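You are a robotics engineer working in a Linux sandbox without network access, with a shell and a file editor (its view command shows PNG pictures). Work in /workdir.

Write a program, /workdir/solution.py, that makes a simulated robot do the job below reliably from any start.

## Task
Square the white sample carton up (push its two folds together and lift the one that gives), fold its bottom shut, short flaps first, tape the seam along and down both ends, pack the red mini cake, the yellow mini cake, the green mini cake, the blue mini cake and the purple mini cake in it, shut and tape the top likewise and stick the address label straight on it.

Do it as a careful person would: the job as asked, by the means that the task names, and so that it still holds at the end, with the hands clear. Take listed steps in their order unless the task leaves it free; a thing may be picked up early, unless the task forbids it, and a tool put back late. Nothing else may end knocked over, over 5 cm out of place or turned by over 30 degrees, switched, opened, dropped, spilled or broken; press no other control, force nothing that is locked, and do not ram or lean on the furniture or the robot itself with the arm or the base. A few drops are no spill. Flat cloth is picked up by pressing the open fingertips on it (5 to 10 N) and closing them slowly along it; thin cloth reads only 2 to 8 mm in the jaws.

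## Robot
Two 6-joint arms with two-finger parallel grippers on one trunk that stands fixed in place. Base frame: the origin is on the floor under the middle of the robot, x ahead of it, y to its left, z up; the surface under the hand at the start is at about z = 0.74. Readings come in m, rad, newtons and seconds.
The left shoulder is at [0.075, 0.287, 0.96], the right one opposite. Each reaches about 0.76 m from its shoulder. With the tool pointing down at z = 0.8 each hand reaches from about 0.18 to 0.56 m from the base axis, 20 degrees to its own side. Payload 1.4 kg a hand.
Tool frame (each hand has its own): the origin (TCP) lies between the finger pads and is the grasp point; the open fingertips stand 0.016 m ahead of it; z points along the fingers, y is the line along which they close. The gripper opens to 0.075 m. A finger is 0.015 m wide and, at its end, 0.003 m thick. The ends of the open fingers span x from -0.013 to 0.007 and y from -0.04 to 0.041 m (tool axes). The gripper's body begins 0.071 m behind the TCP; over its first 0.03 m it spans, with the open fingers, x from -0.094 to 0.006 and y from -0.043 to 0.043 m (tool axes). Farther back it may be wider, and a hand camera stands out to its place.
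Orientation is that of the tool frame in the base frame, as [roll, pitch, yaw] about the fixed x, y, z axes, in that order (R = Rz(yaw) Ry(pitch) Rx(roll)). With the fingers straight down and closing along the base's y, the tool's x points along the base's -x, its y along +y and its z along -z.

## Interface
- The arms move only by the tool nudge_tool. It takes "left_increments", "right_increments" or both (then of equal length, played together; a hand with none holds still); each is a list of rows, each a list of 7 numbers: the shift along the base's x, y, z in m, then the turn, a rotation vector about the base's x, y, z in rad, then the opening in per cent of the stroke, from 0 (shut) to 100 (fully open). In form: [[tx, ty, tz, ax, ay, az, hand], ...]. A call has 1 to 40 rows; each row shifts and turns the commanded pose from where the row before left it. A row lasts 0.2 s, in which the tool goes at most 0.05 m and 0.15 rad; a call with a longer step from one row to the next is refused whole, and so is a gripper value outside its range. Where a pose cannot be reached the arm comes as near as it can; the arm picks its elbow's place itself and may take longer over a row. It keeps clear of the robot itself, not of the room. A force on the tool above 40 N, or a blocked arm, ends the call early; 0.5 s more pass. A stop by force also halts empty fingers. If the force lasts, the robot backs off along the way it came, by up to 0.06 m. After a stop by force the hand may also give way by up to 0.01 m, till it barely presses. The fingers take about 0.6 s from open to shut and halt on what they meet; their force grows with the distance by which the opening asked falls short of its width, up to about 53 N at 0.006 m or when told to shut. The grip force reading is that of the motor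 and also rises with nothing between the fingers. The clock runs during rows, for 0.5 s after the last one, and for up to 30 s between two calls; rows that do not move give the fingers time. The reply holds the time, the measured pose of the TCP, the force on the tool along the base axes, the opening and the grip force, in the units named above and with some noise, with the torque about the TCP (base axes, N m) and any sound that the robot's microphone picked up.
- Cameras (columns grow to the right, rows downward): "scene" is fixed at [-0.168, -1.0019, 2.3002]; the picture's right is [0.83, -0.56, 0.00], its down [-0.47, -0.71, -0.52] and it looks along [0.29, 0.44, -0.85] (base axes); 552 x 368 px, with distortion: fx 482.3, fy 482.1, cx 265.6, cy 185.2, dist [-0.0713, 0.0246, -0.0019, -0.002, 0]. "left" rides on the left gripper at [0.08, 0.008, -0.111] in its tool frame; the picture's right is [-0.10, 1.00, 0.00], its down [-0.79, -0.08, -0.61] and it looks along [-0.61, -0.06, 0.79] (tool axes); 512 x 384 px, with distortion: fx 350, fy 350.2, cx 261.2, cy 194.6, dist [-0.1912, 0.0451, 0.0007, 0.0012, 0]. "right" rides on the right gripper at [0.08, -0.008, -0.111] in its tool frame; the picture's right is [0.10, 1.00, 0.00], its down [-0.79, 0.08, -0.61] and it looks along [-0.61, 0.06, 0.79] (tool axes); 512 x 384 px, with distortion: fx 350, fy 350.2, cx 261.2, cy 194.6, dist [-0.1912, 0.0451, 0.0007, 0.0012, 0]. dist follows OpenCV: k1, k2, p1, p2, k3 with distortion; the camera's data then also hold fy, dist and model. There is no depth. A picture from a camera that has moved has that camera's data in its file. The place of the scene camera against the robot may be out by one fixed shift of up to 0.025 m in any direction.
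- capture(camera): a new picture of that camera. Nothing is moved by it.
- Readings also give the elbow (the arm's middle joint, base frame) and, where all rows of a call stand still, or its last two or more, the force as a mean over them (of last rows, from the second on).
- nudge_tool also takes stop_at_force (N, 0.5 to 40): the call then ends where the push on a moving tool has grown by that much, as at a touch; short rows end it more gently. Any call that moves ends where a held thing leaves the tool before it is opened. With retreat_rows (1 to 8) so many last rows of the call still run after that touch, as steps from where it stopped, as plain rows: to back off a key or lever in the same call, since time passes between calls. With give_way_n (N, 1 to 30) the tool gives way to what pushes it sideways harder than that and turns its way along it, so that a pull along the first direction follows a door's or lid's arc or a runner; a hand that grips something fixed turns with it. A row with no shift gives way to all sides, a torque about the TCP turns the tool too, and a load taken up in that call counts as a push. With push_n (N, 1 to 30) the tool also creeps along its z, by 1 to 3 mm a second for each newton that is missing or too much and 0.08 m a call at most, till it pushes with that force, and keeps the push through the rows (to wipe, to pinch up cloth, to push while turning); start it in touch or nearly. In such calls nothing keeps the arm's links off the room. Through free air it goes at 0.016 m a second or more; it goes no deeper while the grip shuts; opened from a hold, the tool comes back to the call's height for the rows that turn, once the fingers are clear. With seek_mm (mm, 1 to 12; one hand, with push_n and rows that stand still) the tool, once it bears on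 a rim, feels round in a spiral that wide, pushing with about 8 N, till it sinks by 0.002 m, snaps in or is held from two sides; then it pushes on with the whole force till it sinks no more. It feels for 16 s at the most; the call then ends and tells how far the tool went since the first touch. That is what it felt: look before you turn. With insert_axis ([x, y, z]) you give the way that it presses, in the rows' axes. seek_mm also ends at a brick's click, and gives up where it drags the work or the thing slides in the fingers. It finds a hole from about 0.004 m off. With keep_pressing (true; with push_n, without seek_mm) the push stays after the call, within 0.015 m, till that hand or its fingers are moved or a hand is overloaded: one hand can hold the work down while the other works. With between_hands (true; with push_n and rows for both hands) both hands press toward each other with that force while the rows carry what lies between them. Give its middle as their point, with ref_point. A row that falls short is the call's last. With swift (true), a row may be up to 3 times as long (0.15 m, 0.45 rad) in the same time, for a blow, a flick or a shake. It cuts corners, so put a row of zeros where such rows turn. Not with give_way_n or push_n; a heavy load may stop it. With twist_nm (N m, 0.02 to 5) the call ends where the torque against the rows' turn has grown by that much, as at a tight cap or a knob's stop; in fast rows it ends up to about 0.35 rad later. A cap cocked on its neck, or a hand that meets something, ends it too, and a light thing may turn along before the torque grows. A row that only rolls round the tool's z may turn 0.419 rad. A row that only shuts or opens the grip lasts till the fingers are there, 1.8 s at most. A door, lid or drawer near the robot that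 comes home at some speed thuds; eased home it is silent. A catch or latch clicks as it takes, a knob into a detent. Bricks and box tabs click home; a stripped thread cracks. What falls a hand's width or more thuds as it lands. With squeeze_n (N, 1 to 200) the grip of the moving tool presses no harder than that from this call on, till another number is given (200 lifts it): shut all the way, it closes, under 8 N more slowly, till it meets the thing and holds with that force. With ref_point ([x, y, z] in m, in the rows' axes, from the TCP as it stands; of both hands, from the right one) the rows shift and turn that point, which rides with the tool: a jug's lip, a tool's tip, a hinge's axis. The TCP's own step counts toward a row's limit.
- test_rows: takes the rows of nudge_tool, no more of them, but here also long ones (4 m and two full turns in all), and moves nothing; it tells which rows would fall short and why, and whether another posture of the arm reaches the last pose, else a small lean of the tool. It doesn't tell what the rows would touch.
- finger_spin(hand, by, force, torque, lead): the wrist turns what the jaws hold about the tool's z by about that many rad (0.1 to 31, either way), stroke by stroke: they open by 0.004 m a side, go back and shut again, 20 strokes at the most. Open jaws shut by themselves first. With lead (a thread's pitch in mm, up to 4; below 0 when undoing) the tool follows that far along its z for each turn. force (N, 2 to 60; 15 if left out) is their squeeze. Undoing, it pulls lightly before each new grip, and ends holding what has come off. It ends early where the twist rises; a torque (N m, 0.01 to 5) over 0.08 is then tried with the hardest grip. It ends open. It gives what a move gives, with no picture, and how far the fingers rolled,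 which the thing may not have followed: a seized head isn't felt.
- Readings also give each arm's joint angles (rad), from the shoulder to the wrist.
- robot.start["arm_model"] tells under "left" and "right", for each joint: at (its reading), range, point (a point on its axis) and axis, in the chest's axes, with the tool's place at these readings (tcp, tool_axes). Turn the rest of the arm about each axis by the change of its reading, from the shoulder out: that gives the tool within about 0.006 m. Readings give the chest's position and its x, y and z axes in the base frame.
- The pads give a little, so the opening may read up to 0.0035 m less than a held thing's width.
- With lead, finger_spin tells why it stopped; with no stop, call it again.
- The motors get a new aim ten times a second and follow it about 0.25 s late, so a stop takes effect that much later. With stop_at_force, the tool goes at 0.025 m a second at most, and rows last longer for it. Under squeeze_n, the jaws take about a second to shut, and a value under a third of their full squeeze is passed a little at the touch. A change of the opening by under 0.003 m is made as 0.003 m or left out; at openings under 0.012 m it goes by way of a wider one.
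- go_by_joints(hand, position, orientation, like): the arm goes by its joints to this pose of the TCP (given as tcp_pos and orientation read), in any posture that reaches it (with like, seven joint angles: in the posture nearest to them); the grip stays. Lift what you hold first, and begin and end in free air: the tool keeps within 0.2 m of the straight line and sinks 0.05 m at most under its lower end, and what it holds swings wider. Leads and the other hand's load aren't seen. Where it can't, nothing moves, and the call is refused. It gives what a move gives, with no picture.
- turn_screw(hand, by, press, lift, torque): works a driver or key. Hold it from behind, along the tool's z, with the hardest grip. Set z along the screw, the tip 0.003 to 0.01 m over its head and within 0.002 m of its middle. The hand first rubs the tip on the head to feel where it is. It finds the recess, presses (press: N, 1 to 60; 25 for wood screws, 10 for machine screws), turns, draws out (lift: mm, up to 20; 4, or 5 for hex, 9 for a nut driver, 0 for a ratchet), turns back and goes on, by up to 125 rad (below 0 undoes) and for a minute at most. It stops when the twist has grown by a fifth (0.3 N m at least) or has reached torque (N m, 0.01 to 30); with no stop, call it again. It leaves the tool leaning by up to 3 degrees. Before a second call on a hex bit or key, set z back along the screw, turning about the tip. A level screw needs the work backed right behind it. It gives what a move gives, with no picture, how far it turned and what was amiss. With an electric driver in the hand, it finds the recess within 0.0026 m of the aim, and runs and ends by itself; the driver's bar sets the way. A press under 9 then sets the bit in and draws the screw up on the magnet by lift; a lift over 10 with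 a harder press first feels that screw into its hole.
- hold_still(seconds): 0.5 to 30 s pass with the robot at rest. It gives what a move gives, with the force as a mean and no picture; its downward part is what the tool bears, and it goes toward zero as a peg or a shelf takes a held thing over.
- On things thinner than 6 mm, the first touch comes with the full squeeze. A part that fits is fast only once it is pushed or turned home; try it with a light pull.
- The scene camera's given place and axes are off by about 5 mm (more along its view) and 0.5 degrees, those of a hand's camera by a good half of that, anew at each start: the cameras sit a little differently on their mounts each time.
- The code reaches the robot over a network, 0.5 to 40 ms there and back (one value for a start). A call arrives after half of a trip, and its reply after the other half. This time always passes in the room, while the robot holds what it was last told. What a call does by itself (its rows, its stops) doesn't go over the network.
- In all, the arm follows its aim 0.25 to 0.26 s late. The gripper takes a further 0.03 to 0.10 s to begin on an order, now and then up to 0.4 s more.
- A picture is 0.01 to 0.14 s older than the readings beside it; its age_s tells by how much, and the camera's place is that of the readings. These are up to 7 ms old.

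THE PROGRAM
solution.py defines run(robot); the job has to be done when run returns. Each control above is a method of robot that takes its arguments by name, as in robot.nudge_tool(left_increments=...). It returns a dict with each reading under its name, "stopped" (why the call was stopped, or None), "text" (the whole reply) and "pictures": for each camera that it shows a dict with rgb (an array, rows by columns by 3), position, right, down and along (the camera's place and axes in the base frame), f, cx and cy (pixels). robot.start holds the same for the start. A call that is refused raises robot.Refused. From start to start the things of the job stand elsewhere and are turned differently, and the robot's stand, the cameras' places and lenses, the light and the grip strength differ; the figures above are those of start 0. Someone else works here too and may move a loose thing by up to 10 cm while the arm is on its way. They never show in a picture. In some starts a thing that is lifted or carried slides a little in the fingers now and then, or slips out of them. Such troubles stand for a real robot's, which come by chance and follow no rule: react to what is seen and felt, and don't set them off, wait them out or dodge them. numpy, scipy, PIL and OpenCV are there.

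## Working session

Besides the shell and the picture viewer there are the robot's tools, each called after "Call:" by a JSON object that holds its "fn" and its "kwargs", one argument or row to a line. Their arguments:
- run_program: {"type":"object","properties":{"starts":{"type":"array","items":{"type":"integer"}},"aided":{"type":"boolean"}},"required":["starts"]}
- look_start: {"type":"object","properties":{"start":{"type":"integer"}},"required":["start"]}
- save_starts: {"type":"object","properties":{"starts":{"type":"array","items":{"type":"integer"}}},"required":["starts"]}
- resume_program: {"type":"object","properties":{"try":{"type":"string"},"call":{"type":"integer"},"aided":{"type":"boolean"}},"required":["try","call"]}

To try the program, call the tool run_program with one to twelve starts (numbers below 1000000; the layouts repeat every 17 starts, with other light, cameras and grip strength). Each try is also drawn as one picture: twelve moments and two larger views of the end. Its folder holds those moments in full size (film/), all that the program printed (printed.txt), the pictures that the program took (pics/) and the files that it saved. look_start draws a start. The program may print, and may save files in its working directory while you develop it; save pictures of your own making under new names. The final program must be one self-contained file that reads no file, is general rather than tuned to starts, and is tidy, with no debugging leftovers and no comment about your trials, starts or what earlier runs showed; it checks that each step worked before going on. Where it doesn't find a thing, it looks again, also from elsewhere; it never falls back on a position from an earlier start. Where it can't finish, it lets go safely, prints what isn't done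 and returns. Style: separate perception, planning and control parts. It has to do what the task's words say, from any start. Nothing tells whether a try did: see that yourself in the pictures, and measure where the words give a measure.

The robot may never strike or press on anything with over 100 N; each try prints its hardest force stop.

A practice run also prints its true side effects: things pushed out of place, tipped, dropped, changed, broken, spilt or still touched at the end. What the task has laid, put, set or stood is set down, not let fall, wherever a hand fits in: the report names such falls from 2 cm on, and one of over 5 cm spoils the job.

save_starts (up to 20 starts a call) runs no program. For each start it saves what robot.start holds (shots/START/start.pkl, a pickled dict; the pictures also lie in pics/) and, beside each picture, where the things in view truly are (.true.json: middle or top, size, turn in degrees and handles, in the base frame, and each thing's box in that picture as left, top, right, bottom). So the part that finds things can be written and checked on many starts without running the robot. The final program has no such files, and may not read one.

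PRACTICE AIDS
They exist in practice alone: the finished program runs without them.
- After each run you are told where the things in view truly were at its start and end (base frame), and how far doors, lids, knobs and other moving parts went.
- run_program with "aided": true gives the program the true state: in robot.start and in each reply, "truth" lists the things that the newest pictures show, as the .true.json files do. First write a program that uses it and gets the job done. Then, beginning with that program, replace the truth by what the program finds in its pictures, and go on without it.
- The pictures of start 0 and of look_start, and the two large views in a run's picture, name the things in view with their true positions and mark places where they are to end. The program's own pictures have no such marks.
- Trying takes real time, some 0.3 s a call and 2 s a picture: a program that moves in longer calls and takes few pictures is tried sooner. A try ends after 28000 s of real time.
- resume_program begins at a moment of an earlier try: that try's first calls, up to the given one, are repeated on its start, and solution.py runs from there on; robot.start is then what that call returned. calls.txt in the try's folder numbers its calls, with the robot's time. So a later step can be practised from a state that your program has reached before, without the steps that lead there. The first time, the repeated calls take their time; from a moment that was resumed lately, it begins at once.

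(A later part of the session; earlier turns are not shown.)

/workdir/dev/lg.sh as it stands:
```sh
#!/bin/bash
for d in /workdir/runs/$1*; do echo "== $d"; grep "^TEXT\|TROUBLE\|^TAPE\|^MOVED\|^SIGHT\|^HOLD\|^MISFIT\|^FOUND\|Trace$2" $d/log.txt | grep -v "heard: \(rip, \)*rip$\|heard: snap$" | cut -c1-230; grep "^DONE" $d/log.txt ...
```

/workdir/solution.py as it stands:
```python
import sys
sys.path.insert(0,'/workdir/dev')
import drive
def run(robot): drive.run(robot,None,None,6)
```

```bash
cd /workdir/dev; export OMP_NUM_THREADS=1 OPENBLAS_NUM_THREADS=1; ./py build.py /workdir/solution.py; wc -l /workdir/solution.py; cp /workdir/solution.py /workdir/tmp/final_089.py; grep -h ^SEAT ../runs/089*/log.txt | head -80; ./lg.sh 089 | grep -v "^FOUND\|^MISFIT\|^HOLD\|^SIGHT\|^SEAT" | head -80
```

```text
unused: []
twice: set() lines 2920 longest 156
2920 /workdir/solution.py
SEAT 123 False 1711 1602 0.25
SEAT 252 True 1871 1943 0.14
SEAT 661 True 1837 1835 0.13
SEAT 779 False 1594 1677 0.22
SEAT 111 False 1916 2038 0.20
SEAT 237 True 2424 2403 0.08
SEAT 615 True 2461 2452 0.11
SEAT 731 False 2180 1951 0.23
SEAT 248 True 1977 2040 0.12
SEAT 606 True 2056 2110 0.09
SEAT 96 False 1417 1796 0.47
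SEAT 268 True 2053 2045 0.12
SEAT 638 True 2156 2137 0.12
SEAT 755 False 1360 1639 0.42
SEAT 151 False 2192 2065 0.19
SEAT 283 True 2099 2078 0.11
SEAT 703 True 2164 2241 0.09
SEAT 817 False 1662 1483 0.19
SEAT 110 False 2409 2286 0.19
SEAT 241 True 2082 1835 0.19
SEAT 648 True 2203 2134 0.10
SEAT 767 False 1658 1971 0.35
SEAT 96 False 1794 1585 0.54
SEAT 270 True 2043 2096 0.13
SEAT 635 True 1991 2126 0.14
SEAT 753 False 3706 5090 0.42
SEAT 126 False 2424 2486 0.19
SEAT 258 True 2123 2237 0.10
SEAT 605 True 2191 2183 0.07
SEAT 721 False 2610 2774 0.24
SEAT 98 False 1625 1840 0.36
SEAT 298 False 1311 1606 0.29
SEAT 321 True 2325 2056 0.14
SEAT 707 False 1990 2461 0.29
SEAT 730 True 2319 2087 0.16
SEAT 846 False 1633 1816 0.29
SEAT 176 False 4813 4878 0.12
SEAT 305 True 2304 2246 0.09
SEAT 698 True 2288 2280 0.09
SEAT 810 False 1814 1757 0.23
SEAT 175 False 1761 1593 0.16
SEAT 347 True 2167 2154 0.05
SEAT 757 True 2178 2219 0.06
SEAT 901 False 4909 5195 0.07
SEAT 65 False 2154 1959 0.40
SEAT 249 True 2029 2071 0.09
SEAT 649 True 2144 2125 0.08
SEAT 767 False 2076 2166 0.39
== /workdir/runs/089_start324
TAPE 1.01 0.048 0.048 True
TEXT 700 heard: snap, rip, snap, rip
TAPE 1.01 0.048 0.048 True
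DONE 763 label t=1371 real=2686 cpu=161
== /workdir/runs/089_start325
TAPE 1.01 0.048 0.048 True
TEXT 530 stopped in row 1 (right hand): the held thing left the tool; the commanded pose is now the measured one
TAPE 1.00 0.048 0.048 True
DONE 717 label t=1262 real=2566 cpu=155
== /workdir/runs/089_start326
TAPE 1.00 0.048 0.048 True
TAPE 1.00 0.048 0.048 True
DONE 708 label t=1277 real=2573 cpu=152
== /workdir/runs/089_start327
TAPE 1.00 0.048 0.048 True
TAPE 1.00 0.048 0.048 True
DONE 741 label t=1338 real=2601 cpu=156
== /workdir/runs/089_start328
TAPE 1.00 0.048 0.048 True
TEXT 661 stopped in row 6 (right hand): the held thing left the tool; the commanded pose is now the measured one
TROUBLE 661 an arm was stopped: stopped in row 6 (right hand): the held thing left the tool; the commanded pose is now the measured one < close:292 take_gun:244 lift:97 lift:186 go:136 move:133 confirm:21
TEXT 740 heard: snap, rip, snap, rip
TAPE 1.00 0.048 0.048 True
DONE 801 label t=1401 real=2801 cpu=162
== /workdir/runs/089_start330
TEXT 157 stopped in row 2 (right hand): the held thing left the tool; the commanded pose is now the measured one
TAPE 1.00 0.048 0.048 True
TAPE 1.00 0.048 0.048 True
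DONE 751 label t=1319 real=2630 cpu=153
== /workdir/runs/089_start331
TAPE 1.00 0.048 0.048 True
TAPE 1.00 0.048 0.048 True
DONE 737 label t=1288 real=2567 cpu=150
== /workdir/runs/089_start332
TEXT 176 stopped in row 1 (right hand): the held thing left the tool; the commanded pose is now the measured one
TAPE 1.01 0.048 0.048 True
TAPE 1.01 0.048 0.048 True
DONE 705 label t=1256 real=2491 cpu=146
== /workdir/runs/089_start334
TROUBLE 267 there is no room or reach to take the tape gun < close:292 take_gun:235 require:104
TAPE 1.01 0.048 0.048 True
TROUBLE 676 there is no room or reach to take the tape gun < close:292 take_gun:235 require:104
TEXT 743 heard: rip, snap, rip, snap, rip
TAPE 1.00 0.048 0.048 True
DONE 831 label t=1407 real=2721 cpu=163
== /workdir/runs/089_start335
TAPE 1.00 0.048 0.048 True
TEXT 735 heard: snap, rip, snap, rip
TAPE 1.00 0.048 0.048 True
DONE 796 label t=1404 real=2771 cpu=155
== /workdir/runs/089_start336
TROUBLE 113 the flat carton does not come to its place < upend:177 square:137 make_room:61
TAPE 1.01 0.048 0.048 True
TAPE 1.00 0.048 0.048 True
TROUBLE 829 the label does not show on the carton < stick_label:468 confirm:21
DONE 885 label t=1498 real=2891 cpu=176
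== /workdir/runs/089_start337
TAPE 1.00 0.048 0.048 True
TEXT 689 heard: snap, rip, snap, rip
TAPE 1.00 0.048 0.048 True
DONE 751 label t=1328 real=2690 cpu=164
```

```bash
cd /workdir/dev; cat job.py
```

```text
from worker import *


# =====================================================================================
# Control: the steps of the job
# =====================================================================================
TOP_SPOTS = {"left": (-0.092, 0, TOP + 0.002), "right": (0.092, 0, TOP + 0.002)}
SIDE_SPOTS = {"left": (-0.1, WIDTH / 2 + CARD, 0), "right": (0.1, WIDTH / 2 + CARD, 0)}
STOP_FORCE, TAPED_DEPTH = 6, 0.028


class Job(Worker):
    """Each step begins from the state that was last seen, so that it can be taken up again after a trouble."""

    def __init__(self, robot):
        super().__init__(robot)
        self.retry = 0

    # ---- the carton's place and shape ----------------------------------------------
    def still_in_place(self, evidences):
        """A quick check by a view that shows only a part of the carton."""
        confirm(edge_fit(self.carton, evidences) > 0.11 - 0.03 * self.retry, "the carton has been moved")

    def drag(self, goal, spots, force=4):
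        """Slide the carton to a pose with fingertips that press on it. They slip a little, so they go a little beyond."""
        arms, carton = self.arms, self.carton
        for span in (1, 0.7):
            paths, merit = plan_drag(arms, carton, goal, {hand: vec(span, 1, 1) * spot for hand, spot in spots.items()})
            if merit > 0.03:
                break
        if merit < 0:
            goal = between(carton.T, goal, 0.6)
            paths, merit = plan_drag(arms, carton, goal, {"right": np.mean(list(spots.values()), 0)})
        require(merit, "drag the carton")
        arms.travel({**PARK, **{hand: raised(path[0], 0.04) for hand, path in paths.items()}}, 0)
        self.move({hand: [raised(path[0], 0.004), Step(path[0], -force * EZ)] for hand, path in paths.items()}, speed=0.06)
        ways = {hand: unit(tf(path[-1], TIP) - tf(path[0], TIP) + 1e-9) for hand, path in paths.items()}
        self.move({hand: [Step(shifted(T, 0.009 * ways[hand]), force * (0.33 * ways[hand] - EZ)) for T in path[1:]]
                   for hand, path in paths.items()}, speed=0.08)
        self.move({hand: [arms.where(hand), raised(arms.where(hand), 0.04)] for hand in paths}, speed=0.1)
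        self.see_carton(carton.moved_to(goal))

    def drag_to_site(self, plan, spots, force=4):
        """Drag the carton till the plan for its site leaves it where it is."""
        for _ in range(3):
            there = plan(self.arms, self.carton)
            if there is self.carton:
                break
            self.drag(there.T, spots, force)

    def make_room(self):
        """Bring the flat carton to where it can be squared, and the loose things out of its way."""
        for enough in (0.06, 0.04, 0.02, 0, -0.02, -0.03):
            flat = self.carton
            there = plan_squaring_site(self.arms, flat, enough)
            self.clear(squaring_zone(self.arms, flat, there))
            if there is not flat:
                self.drag(there.T, {"left": (-0.15, 0.004, 0), "right": (0.11, 0.004, 0)}, 7)
            elif separation(self.see_carton(), flat) < 0.02:
                return
        raise Failure("the flat carton does not come to its place")

    def on_fold(self, flat):
        radius = norm(tf(self.arms.where("right"), TIP) - tf(on_table(*footing(flat)), (LENGTH / 2, 0, 0)))
        confirm(radius > 0.145, "the fingertip has slipped off the fold")

    def lead_fold(self, flat, *stages):
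        """Lead the right fold along its arc through stages (angle, force), against the left fingertip on the other fold."""
        left, steps = fold_stop(flat), []
        for angle, force in stages:
            T = on_arc(flat, angle)
            push = force * unit(tf(left, TIP) - tf(T, TIP))
            steps.append((Step(left, -push * vec(1, 1, 0) - min(STOP_FORCE, force / 2) * EZ), Step(T, push)))
        self.move(dict(zip(SIDE, zip(*steps))), speed=0.05)
        self.on_fold(flat)

    def meet_groove(self, flat, height):
        """Set the left fingertip on the table as a stop for one fold of the flat carton, and push the right one between the walls' ends
        at the other, at a height over the table as it feels it. The right hand repeats its approach till the joints' friction is made up for."""
        arms, u = self.arms, heading(footing(flat)[1])
        above = {"left": raised(fold_stop(flat), 0.01), "right": fold_tool("right", flat, 0.312, 0.008)}
        arms.travel({hand: raised(T, 0.04) for hand, T in above.items()}, 0)
        self.move({hand: [T] for hand, T in above.items()}, speed=0.08)
        arms.settle(above, 0.002, 2)
        self.move({"left": [raised(arms.aimed("left"), -0.02)], "right": [Step(raised(arms.aimed("right"), -0.008), -4 * EZ)]}, speed=0.04, rest=1)
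        goal = fold_tool("right", flat, 0.287, height + tf(arms.where("right"), TIP)[2] - TABLE_Z)
        T = goal
        for _ in range(7):
            self.move({"left": [Step(fold_stop(flat), -STOP_FORCE * EZ)], "right": [shifted(T, 0.035 * u), T, Step(T, -3 * u)]}, speed=0.04)
            error = tf(goal, TIP) - tf(arms.where("right"), TIP)
            if abs(error[2]) < 0.0009:
                break
            T = shifted(T, np.clip(0.7 * (error - (error @ u) * u), -0.004, 0.004))

    def buckle(self, flat):
        """Push the flat carton's folds together and lift the right one."""
        arms, u = self.arms, heading(footing(flat)[1])
        self.meet_groove(flat, (0.0087, 0.0078, 0.0096)[self.retry % 3])
        right = arms.aimed("right")
        for force, lift in ((12, 0), (25, 0), (25, 0.007), (25, 0.02)):
            self.move({"left": [Step(fold_stop(flat), force * u - STOP_FORCE * EZ)], "right": [Step(raised(right, lift), -force * u)]}, speed=0.03)
            self.on_fold(flat)
        self.lead_fold(flat, (15, 25), (25, 22), (35, 17))
        opened = norm(tf(arms.where("right"), TIP) - tf(arms.where("left"), TIP)) < 0.389
        if not opened:
            self.lead_fold(flat, (15, 17), (2, 12))
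        confirm(opened, "the carton has not opened")

    def meet_fold(self, flat, angle):
        """Set the fingertips on both folds of a carton that stands partly open."""
        arms, u = self.arms, heading(footing(flat)[1])
        left, right = fold_tool("left", flat, -0.137, 0), on_arc(flat, angle)
        outward = unit(heading(footing(flat)[1]) * np.cos(angle * DEG / 2) + EZ * np.sin(angle * DEG / 2))
        arms.travel({"left": raised(shifted(left, -0.01 * u), 0.04), "right": shifted(right, 0.04 * outward)}, 0)
        self.move({"left": [raised(left, 0.006), Step(left, -2 * EZ)], "right": [shifted(right, 0.016 * outward)]}, speed=0.06)
        arms.settle({"right": shifted(right, 0.016 * outward)}, 0.001)
        self.lead_fold(flat, (angle, 3), (angle, np.interp(angle, (20, 60, 90), (20, 9, 6))))

    def lean_over(self, flat, angle, seconds):
        """Lead the walls from their angle over to the other side and keep them there, so that they spring back square."""
        press = unit(-EZ - 0.22 * heading(footing(flat)[1]))
        self.lead_fold(flat, *[stage for stage in ((45, 13), (55, 10), (65, 8), (78, 6)) if stage[0] > angle], (max(angle, 90), 6))
        self.move({"left": [fold_tool("left", flat, -0.16, 0.04), fold_tool("left", flat, -0.24, 0.12)],
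                   "right": [Step(on_arc(flat, 94), 8 * press), Step(on_arc(flat, 98), 11 * press)]})
        self.go("right", *[Step(on_arc(flat, angle), 10 * press) for angle in (108, 116, 124, 132, 137)], speed=0.05)
        self.arms.rest(seconds)
        self.go("right", *[Step(on_arc(flat, angle), 2 * press) for angle in (125, 112, 100)], raised(on_arc(flat, 94), 0.008),
                raised(on_arc(flat, 94), 0.05), speed=0.06)
        self.see_carton(flat.sheared(0))

    def square(self, tolerance=4 * DEG):
        for seconds in (6, 10, 20):
            if self.carton.shear < tolerance:
                break
            angle = 90 - self.carton.shear / DEG
            if angle < 12:
                self.make_room()
            self.guesses = [self.carton.sheared(shear * DEG) for shear in (0, 45)]
            if angle < 12:
                self.buckle(self.carton)
            else:
                self.meet_fold(self.carton, angle)
            self.lean_over(self.carton, angle, seconds)
        confirm(abs(self.carton.shear) < 12 * DEG, "the carton is not square")

    def stand_up(self, foot):
        self.drag_to_site(functools.partial(plan_rising_site, foot=foot), SIDE_SPOTS)
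        arms, carton = self.arms, self.carton
        meet, path, merit, standing = plan_stand_up(arms, carton, standing_site(arms, STANDING_YAW), foot)
        require(merit, "stand the carton up")
        arms.travel({"left": PARK["left"], "right": drawn_back(meet, FLAP_ENTRY)}, 0.05)
        self.arrive("right", meet, speed=0.06)
        self.go("right", Step(between(meet, path[0], 0.5), opening=0.02), Step(path[0], opening=0), rest=3, speed=0.05)
        confirm(0.0012 < arms.width("right") < 0.009, "the right hand has missed the flap")
        self.guesses = [standing.folded({FAR_FLAP: -10 * DEG}), carton]
        self.go("right", *[raised(T, -0.004 * (k >= 4)) for k, T in enumerate(path)][1:], speed=0.06, rest=1)
        arms.grip("right", 0.05)
        self.go("right", drawn_back(path[-1], 0.045), speed=0.08)
        confirm(not self.see_carton().lies, "the carton has fallen back")

    def lay_down(self):
        arms = self.arms
        self.drag_to_site(plan_turning_site, TOP_SPOTS)
        path, merit, lying_down = plan_lay_down(arms, self.carton)
        require(merit, "lay the carton down")
        arms.travel({"left": PARK["left"], "right": raised(path[0], 0.04)}, 0)
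        self.arrive("right", raised(path[0], 0.008), speed=0.06)
        arms.bias["right"] = (arms.aimed("right") - raised(path[0], 0.008))[:3, 3]
        self.guesses = [lying_down.moved_to(shifted(lying_down.T, 0.05 * lying_down.T[:3, 2])), self.carton]
        arms.track([{"right": [Step(T, -force * EZ)]} for T, force in zip(path, (4, 4, 3, 2, 1.5))], np.eye(3)[:2], speed=0.04)
        self.go("right", *[shifted(T, arms.bias["right"]) for T in path[5:]], speed=0.03)
        confirm(self.see_carton().lies, "the carton has not tipped over")

    def upend(self):
        """Stand the squared carton on its top flaps."""
        if self.carton.lies:
            self.square()
            self.drag_to_site(functools.partial(plan_rising_site, foot=HEIGHT / 2 + FLAP), SIDE_SPOTS)
            self.square(8 * DEG)
            self.stand_up(HEIGHT / 2 + FLAP)

    def turn_over(self):
        if self.carton.shut:
            self.lay_down()
        if self.carton.lies:
            self.stand_up(TOP)
        self.spread()

    # ---- flaps ---------------------------------------------------------------------
    def spread(self):
        """Slide the open carton to its site and bend its long flaps outward, clear of the short ones."""
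        arms, site = self.arms, standing_site(self.arms, FOLDING_YAW)
        if self.carton.gapes and stands_at(self.carton, site, 0.025, 5 * DEG):
            return
        paths, merit, spread = plan_spread(arms, self.carton, site, -46 * DEG)
        if merit < 0:
            self.slide_to(site)
            paths, merit, spread = plan_spread(arms, self.carton, site, -46 * DEG)
        require(merit, "spread the long flaps")
        self.pinch(paths)
        self.move({hand: [Step(T, -EZ) for T in path[2:5]] for hand, path in paths.items()}, speed=0.06)
        arms.rest(4)
        self.move({hand: [path[3], Step(path[3], opening=PINCH_OPENING)] for hand, path in paths.items()}, speed=0.08)
        self.move({hand: [path[5]] for hand, path in paths.items()})
        flaps = self.see_carton(spread).flaps
        confirm(max(flaps[key] for key in LONG_FLAPS) < -4 * DEG, "the long flaps do not stay spread")

    def fold(self, hand, pinch, roll, press, holding=None):
        """Bend a flap and keep the fingertip on it. The other hand, if it is holding a flap down, leaves when this one takes over."""
        arms = self.arms
        self.pinch({hand: pinch})
        self.go(hand, *roll[:3], speed=0.07)
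        if holding:
            self.leave_flap(OTHER[hand], holding)
            self.park(OTHER[hand])
        for steps, speed in ((roll[3:], 0.07), (press[:2], 0.018), (press[2:] + press[-1:], 0.07)):
            arms.track([{hand: [step]} for step in steps], EZ[None], speed=speed)

    def leave_flap(self, hand, steps):
        self.go(hand, steps[-2].T, raised(steps[2].T, 0.01), raised(steps[2].T, 0.06), speed=0.08)

    def fold_alone(self, hand, key, last, seconds):
        arms, carton = self.arms, self.carton
        plan = plan_fold(arms, hand, carton, key, last)
        self.park(OTHER[hand])
        self.fold(hand, *plan)
        arms.rest(seconds)
        self.leave_flap(hand, plan[2])
        self.see_carton(carton.folded({key: 0.64 * (last - 12) * DEG}))

    def crease(self, hand, key, last):
        """Bend a flap far beyond level, so that it springs back to level."""
        arms, carton = self.arms, self.carton
        steps = plan_crease(arms, hand, carton, key, last)
        arms.travel({OTHER[hand]: PARK[OTHER[hand]], hand: raised(steps[0].T, 0.03)}, steps[0].opening)
        arms.track([{hand: [step]} for step in steps[:1] * 2 + steps + steps[-1:]], sliding=True, speed=0.05)
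        arms.rest(2)
        self.go(hand, *[Step(step.T, opening=step.opening) for step in steps[-2::-1]], raised(steps[0].T, 0.03), speed=0.06)
        self.see_carton(carton.folded({key: PI / 2}))

    def fold_right_flap(self):
        if self.carton.flaps[RIGHT_FLAP] < 42 * DEG:
            self.fold_alone("right", RIGHT_FLAP, 100, 3 + 4 * self.retry)
            confirm(self.carton.flaps[RIGHT_FLAP] > 42 * DEG, "the right flap has sprung back")
        for last, enough in ((152, 82), (158, 80), (162, 75)):
            if self.carton.flaps[RIGHT_FLAP] < enough * DEG:
                self.crease("right", RIGHT_FLAP, last)
        confirm(self.carton.flaps[RIGHT_FLAP] > 71 * DEG, "the right flap does not stay down")

    def fold_far_flap(self):
        """The right hand folds the left short flap and holds it down till the far flap lies over it."""
        arms, carton = self.arms, self.carton
        short, far = plan_trapping(arms, carton)
        self.park("left")
        self.guesses = [carton.folded({LEFT_FLAP: 87 * DEG, FAR_FLAP: 50 * DEG})]
        self.fold("right", *short)
        self.fold("left", *far, holding=short[2])
        arms.rest(6)
        self.leave_flap("left", far[2])
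        confirm(self.see_carton().traps_short_flaps, "the far flap does not lie over the short ones")

    def slide_to(self, site):
        slack = 0.75 ** self.retry
        for _ in range(2):
            if stands_at(self.carton, site, 0.016 * slack, 4 * DEG * slack):
                break
            if self.carton.shut:
                self.drag(raised(site, self.carton.T[2, 3] - TABLE_Z), TOP_SPOTS)
                continue
            hand, path, there = plan_slide(self.arms, self.carton, site)
            self.park(OTHER[hand])
            self.pinch({hand: path})
            self.go(hand, Step(path[2], -0.5 * EZ), speed=0.04, turn=0.15)
            self.arms.settle({hand: path[2]}, 0.003, 2)
            self.go(hand, Step(path[2], opening=PINCH_OPENING), path[3], speed=0.08)
            self.see_carton(there)

    def close(self):
        """Fold the upper flaps shut, short ones first, and tape them."""
        if self.is_taped():
            return
        self.stage_gun()
        if not self.carton.traps_short_flaps:
            self.spread()
            self.fold_right_flap()
            self.fold_far_flap()
        for seconds in (6, 8, 12):
            if np.ptp(self.carton.gap) > 0.061:
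                self.fold_alone("left", min(LONG_FLAPS, key=self.carton.flaps.get), 90, seconds)
        confirm(np.ptp(self.carton.gap) < 0.069, "the long flaps have sprung back")
        self.slide_to(standing_site(self.arms, TAPING_YAW))
        self.take_gun(TAPING_GRIP)
        self.tape(self.sight_gun())
        confirm(self.is_taped(), "the tape does not run along the seam and down both ends")

    # ---- tape ----------------------------------------------------------------------
    def sight_gun(self):
        """Show the gun to the left camera, in line with the seam. Returns the tool's pose in the frame of the gun as it is seen."""
        arms, carton = self.arms, self.carton
        arms.travel({"right": gun_upright(carton, WALL_RUN + 0.025, TOP + 0.08, 92) @ TAPING_GRIP}, speed=0.15, turn=0.5)
        self.view_from(["left"], carton.at(END + 0.03, 0, TOP + 0.09), 0.42, carton.T[:3, :3] @ vec(1, 0, -0.6))
        self.still_in_place(self.look(["left"]))
        nose = find_nose(GunNose(arms.where("right") @ inv(TAPING_GRIP)), TAPING_GRIP, self.seen)
        confirm(nose, "the tape gun does not show in the hand")
        return inv(shifted(nose.T, -seam_offset(carton, self.seen))) @ arms.where("right")

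    def hold_long_flaps(self):
        """Leaves the open left hand astride the seam, holding both flaps down."""
        arms, carton = self.arms, self.carton
        hold = plan_press(arms, "left", carton, -0.075, STROKE, alone=False)
        astride = shifted(hold, np.mean(carton.gap) * carton.T[:3, 1])
        arms.travel({"left": raised(astride, 0.085)}, STROKE)
        self.arrive("left", raised(astride, 0.07), speed=0.06)
        self.go("left", raised(arms.aimed("left"), -0.025), Step(raised(hold, 0.025), -3 * EZ), Step(hold, -10 * EZ), Step(hold, -16 * EZ), speed=0.04)
        self.things["carton"], self.guesses = carton.closed(), [carton.closed(), carton.closed(52 * DEG)]
        confirm(abs(arms.where("left")[2, 3] - hold[2, 3]) < 0.016, "the long flaps are not down")

    def tape(self, grip):
        """Roll the gun up the right wall, along the seam and down the left wall, and cut the tape. The left hand holds the carton:
        first astride the seam, then beside it."""
        arms, carton = self.arms, self.carton.closed()
        R = carton.T[:3, :3]

        def step(x, z, raise_by, fx=0.0, fz=0.0):
            T = shifted(gun_upright(carton, x, z, raise_by), -ROLLER_DRIFT * (fz < -2 and x < 0.05) * R[:, 1])
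            return Step(T @ grip, R @ vec(fx, 0, fz), inv(grip)[:3, 3])

        def roll(steps, lower=0.0, may_snap=False):
            """Returns how far the roller has gone beyond its last aim."""
            for s in [s.shifted(-lower * EZ) for s in steps]:
                pressing = R.T @ s.wrench[:3]
                brace = Step(arms.aimed("left"), -HOLDING_FORCE * EZ - 0.6 * pressing[0] * R[:, 0])
                arms.track([{"right": [s]}], R.T[np.abs(pressing) < 1.2], meanwhile={"left": [brace]}, speed=0.05)
                beyond = (tf(arms.where("right"), s.at) - tf(s.T, s.at)) @ unit(s.wrench[:3] + 1e-9)
                confirm(norm(pressing) < 3 or beyond < 0.022, "the tape gun has lost touch with the carton")
                confirm(may_snap or not arms.heard("snap"), "the tape has torn")
            return beyond

        steps = [step(x, z, raise_by, fx, fz) for (x, z, _, _, fx, fz), raise_by in zip(TAPE_PATH, plan_taping(arms, carton, grip))]
        cuts = [step(-WALL_RUN, TAPE_PATH[-1][1], raise_by, 4, 0) for raise_by in (42, 50, 56, 62)]
        off = step(-WALL_RUN - 0.025, TAPE_PATH[-1][1], 42)
        self.hold_long_flaps()
        hold = plan_hold(arms, carton, steps[HAND_OVER:] + cuts + [off])
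        arms.travel({"right": steps[0].T}, speed=0.15, turn=0.5)
        roll(steps[:UNDER_WAY], may_snap=True)
        lower = np.clip(roll(steps[UNDER_WAY:HAND_OVER + 1]) - GRIP_GIVE, 0, 0.012)
        self.go("left", arms.aimed("left"), raised(arms.aimed("left"), 0.035))
        arms.travel({"left": raised(hold, 0.03)}, 0)
        self.go("left", hold, Step(hold, -16 * EZ), speed=0.06)
        roll(steps[HAND_OVER + 1:-1], lower)
        for cut in steps[-1:] + cuts:
            roll([cut], lower, may_snap=True)
            if arms.heard("snap"):
                break
        self.move({"right": [off], "left": [Step(hold, -12 * EZ)]}, speed=0.05)
        self.go("left", hold, raised(hold, 0.03))
        self.park("left")
        self.put_down("right")
        self.see_carton()

    def is_taped(self):
        """Judge the tape by the last look at the carton."""
        return self.carton.shut and taped_share(self.carton, self.seen, -0.115, 0.115) > 0.85 and all(map(self.end_is_taped, SIDE))

    def end_is_taped(self, hand):
        """Whether the tape runs down the end wall on this hand's side. The hand takes a closer look if the last one does not show that."""
        carton, side = self.carton, -SIDE[hand]
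        for sight in ((-side, 0.2, -0.2), (-side, 0.3, -0.6)):
            with contextlib.suppress(Failure):
                if taped_depth(carton, self.seen, side) < TAPED_DEPTH:
                    self.view_from([hand], carton.at(side * END, 0, 0.02), 0.33, carton.T[:3, :3] @ sight)
                    self.look([hand])
        return taped_depth(carton, self.seen, side) >= TAPED_DEPTH

    # ---- cakes and label -----------------------------------------------------------
    def look_inside(self, x=0.0, y=0.05):
        self.arms.travel({"right": plan_view(self.arms, "right", self.carton.at(x, y, 0), -EZ)}, speed=0.16, turn=0.55)
        return self.look(["right"])

    def is_packed(self, name):
        """Whether a cake shows in the carton, in the last look or else from one of several places."""
        spots = (CAKE_SPOTS[COLOURS.index(name)][1:], (0.05, 0.05), (-0.02, -0.07))
        return holds(self.carton, name, self.seen) or any(holds(self.carton, name, self.look_inside(*spot)) for spot in spots)

    def pack(self, name):
        arms = self.arms
        if name not in self.things and self.is_packed(name):
            return
        self.spread()
        paths, setting = plan_packing(arms, self.carton, COLOURS.index(name))

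        def merits():
            return np.minimum(setting, cake_merits(arms, "right", name, self.known(name).T).max(1) + 0.04)

        enough = min(0.09, setting.max() - 0.02)
        if merits().max() < enough:
            self.move_cake(name, self.carton.points(), setting > enough)
        self.park("left")
        tilt = best(range(len(paths)), merits(), "pack the %s cake" % name, 0.2, -0.0002 * np.abs(CAKE_TILTS))
        entry, above, low, there, clear = paths[tilt]
        self.pick_cake("right", name, tilt)
        self.still_in_place(self.look_inside())
        arms.travel({"right": entry}, speed=0.16, turn=0.55)
        self.arrive("right", above, speed=0.1)
        arms.bias["right"] = (arms.aimed("right") - above)[:3, 3]
        arms.track([{"right": [Step(T)]} for T in (low, there, raised(there, -0.004))], speed=0.06)
        del self.loads["right"]
        arms.let_go("right", 0.066)
        self.go("right", clear, entry, speed=0.1)
        arms.grip("right", STROKE, 1, squeeze_n=200)
        self.see_carton()
        confirm(self.is_packed(name), "the %s cake does not show in the carton" % name)

    def take_label(self):
        """Peel the label off its feeder by its free end, which the slanting fingers bend upward. Returns the tool's pose in the label's frame."""
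        arms = self.arms
        self.drag_to_site(plan_labelling_site, TOP_SPOTS, 6)
        self.park("right")
        label = self.see("feeder", "left", 0.33).T
        confirm(shows_label(label, self.seen), "there is no label on the feeder")
        grip = best(LABEL_GRIPS, label_merits(arms, self.carton), "take the label", 0.15, -0.001 * np.arange(len(LABEL_GRIPS)))
        arms.travel({"left": shifted(label @ grip, -0.04 * label[:3, 0])}, 0.035)
        self.go("left", label @ grip, speed=0.04)
        pinch = raised(label @ grip, Feeder.OVERHANG * abs(grip[0, 1]))
        self.arrive("left", pinch, speed=0.04)
        self.go("left", pinch)  # takes the strain off the joints, which the closing fingers would shake loose
        arms.grip("left", 0, 5)
        self.go("left", *[shifted(label @ grip, rise * EZ - back * label[:3, 0]) for rise, back in ((0.018, 0.005), (0.05, 0.03))], speed=0.025)
        self.go("left", shifted(label @ grip, 0.14 * EZ - 0.06 * label[:3, 0]), speed=0.06)
        confirm(arms.width("left") > 0.0001 or not shows_label(label, self.look(["left"])), "the label has stayed on the feeder")
        arms.take("left", carried(inv(grip), balls((-0.03, 0, -0.015), (0.03, 0, -0.055), 0.04, 2)))
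        return grip

    def lay_label(self, grip):
        """Lower the label onto the carton, free end first; the right hand holds that end while the left lets go."""
        arms = self.arms
        for _ in range(3):
            carton = self.carton
            arms.travel({"left": label_on(carton, 0, 0.1) @ grip}, speed=0.12, turn=0.4)
            if separation(self.see_carton(hands=["right"]), carton) < 0.02:
                break
        self.arrive("left", label_on(carton, 0, 0.075, 5) @ grip, speed=0.05)
        offset = (arms.aimed("left") - label_on(carton, 0, 0.075, 5) @ grip)[:3, 3]
        self.go("left", *[shifted(label_on(carton, 0, height, pitch) @ grip, offset) for height, pitch in ((0.04, 15), (0.012, 12))], speed=0.03)
        arms.take("left", NOTHING)
        dab = plan_press(arms, "right", carton, 0.015, alone=False)
        arms.travel({"right": raised(dab, 0.05)}, 0)
        self.go("right", dab, Step(dab, -8 * EZ), speed=0.05)
        arms.grip("left", 0.014)
        self.go("left", label_on(carton, 0.05, 0.012, 12) @ grip, speed=0.02)
        self.go("left", label_on(carton, 0.07, 0.07, 20) @ grip)
        self.go("right", dab, raised(dab, 0.05))

    def is_labelled(self):
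        """Whether, in the last look at the carton, something hides the middle of its tape."""
        return taped_share(self.carton, self.seen, -0.055, 0.025) < 0.25

    def stick_label(self):
        self.see_carton()
        if not self.is_labelled():
            self.lay_label(self.take_label())
        self.park("left")
        for x in (0.028, -0.015, -0.055):
            dab = plan_press(self.arms, "right", self.carton, x, 0.04)
            self.arms.travel({"right": raised(dab, 0.04)}, 0.04)
            self.go("right", dab, Step(dab, -7 * EZ), dab, raised(dab, 0.04), speed=0.06)
        self.see_carton()
        confirm(self.is_labelled(), "the label does not show on the carton")

    # ---- the whole job -------------------------------------------------------------
    def steps(self):
        return [("find the things", self.survey), ("square the carton up", self.upend), ("fold and tape its bottom", self.close),
                ("turn it over", self.turn_over), *[("pack the %s cake" % name, functools.partial(self.pack, name)) for name in COLOURS],
                ("shut and tape the top", self.close), ("stick the label on", self.stick_label)]

    def attempt(self, step, tries=6):
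        """Take a step, again after each trouble, and with smaller margins where there is no room. Returns whether it worked."""
        troubles, self.arms.leeway = (Failure, self.arms.robot.Refused), 0.0
        for self.retry in range(tries):
            try:
                step()
                return True
            except troubles as trouble:
                print("Trouble: %s." % trouble)
                self.arms.leeway += 0.03 * isinstance(trouble, Cramped)
            with contextlib.suppress(*troubles):
                self.recover()
        return False


def run(robot):
    job = Job(robot)
    left_to_do = [what for what, _ in itertools.dropwhile(lambda step: job.attempt(step[1]), job.steps())]
    for what, step in (("put the tape gun back", job.return_gun), ("draw the hands back", functools.partial(job.park, *SIDE))):
        if not job.attempt(step, 3):
            left_to_do.append(what)
    print("Not done: %s." % "; ".join(left_to_do) if left_to_do else "The carton is packed, taped and labelled.")
```

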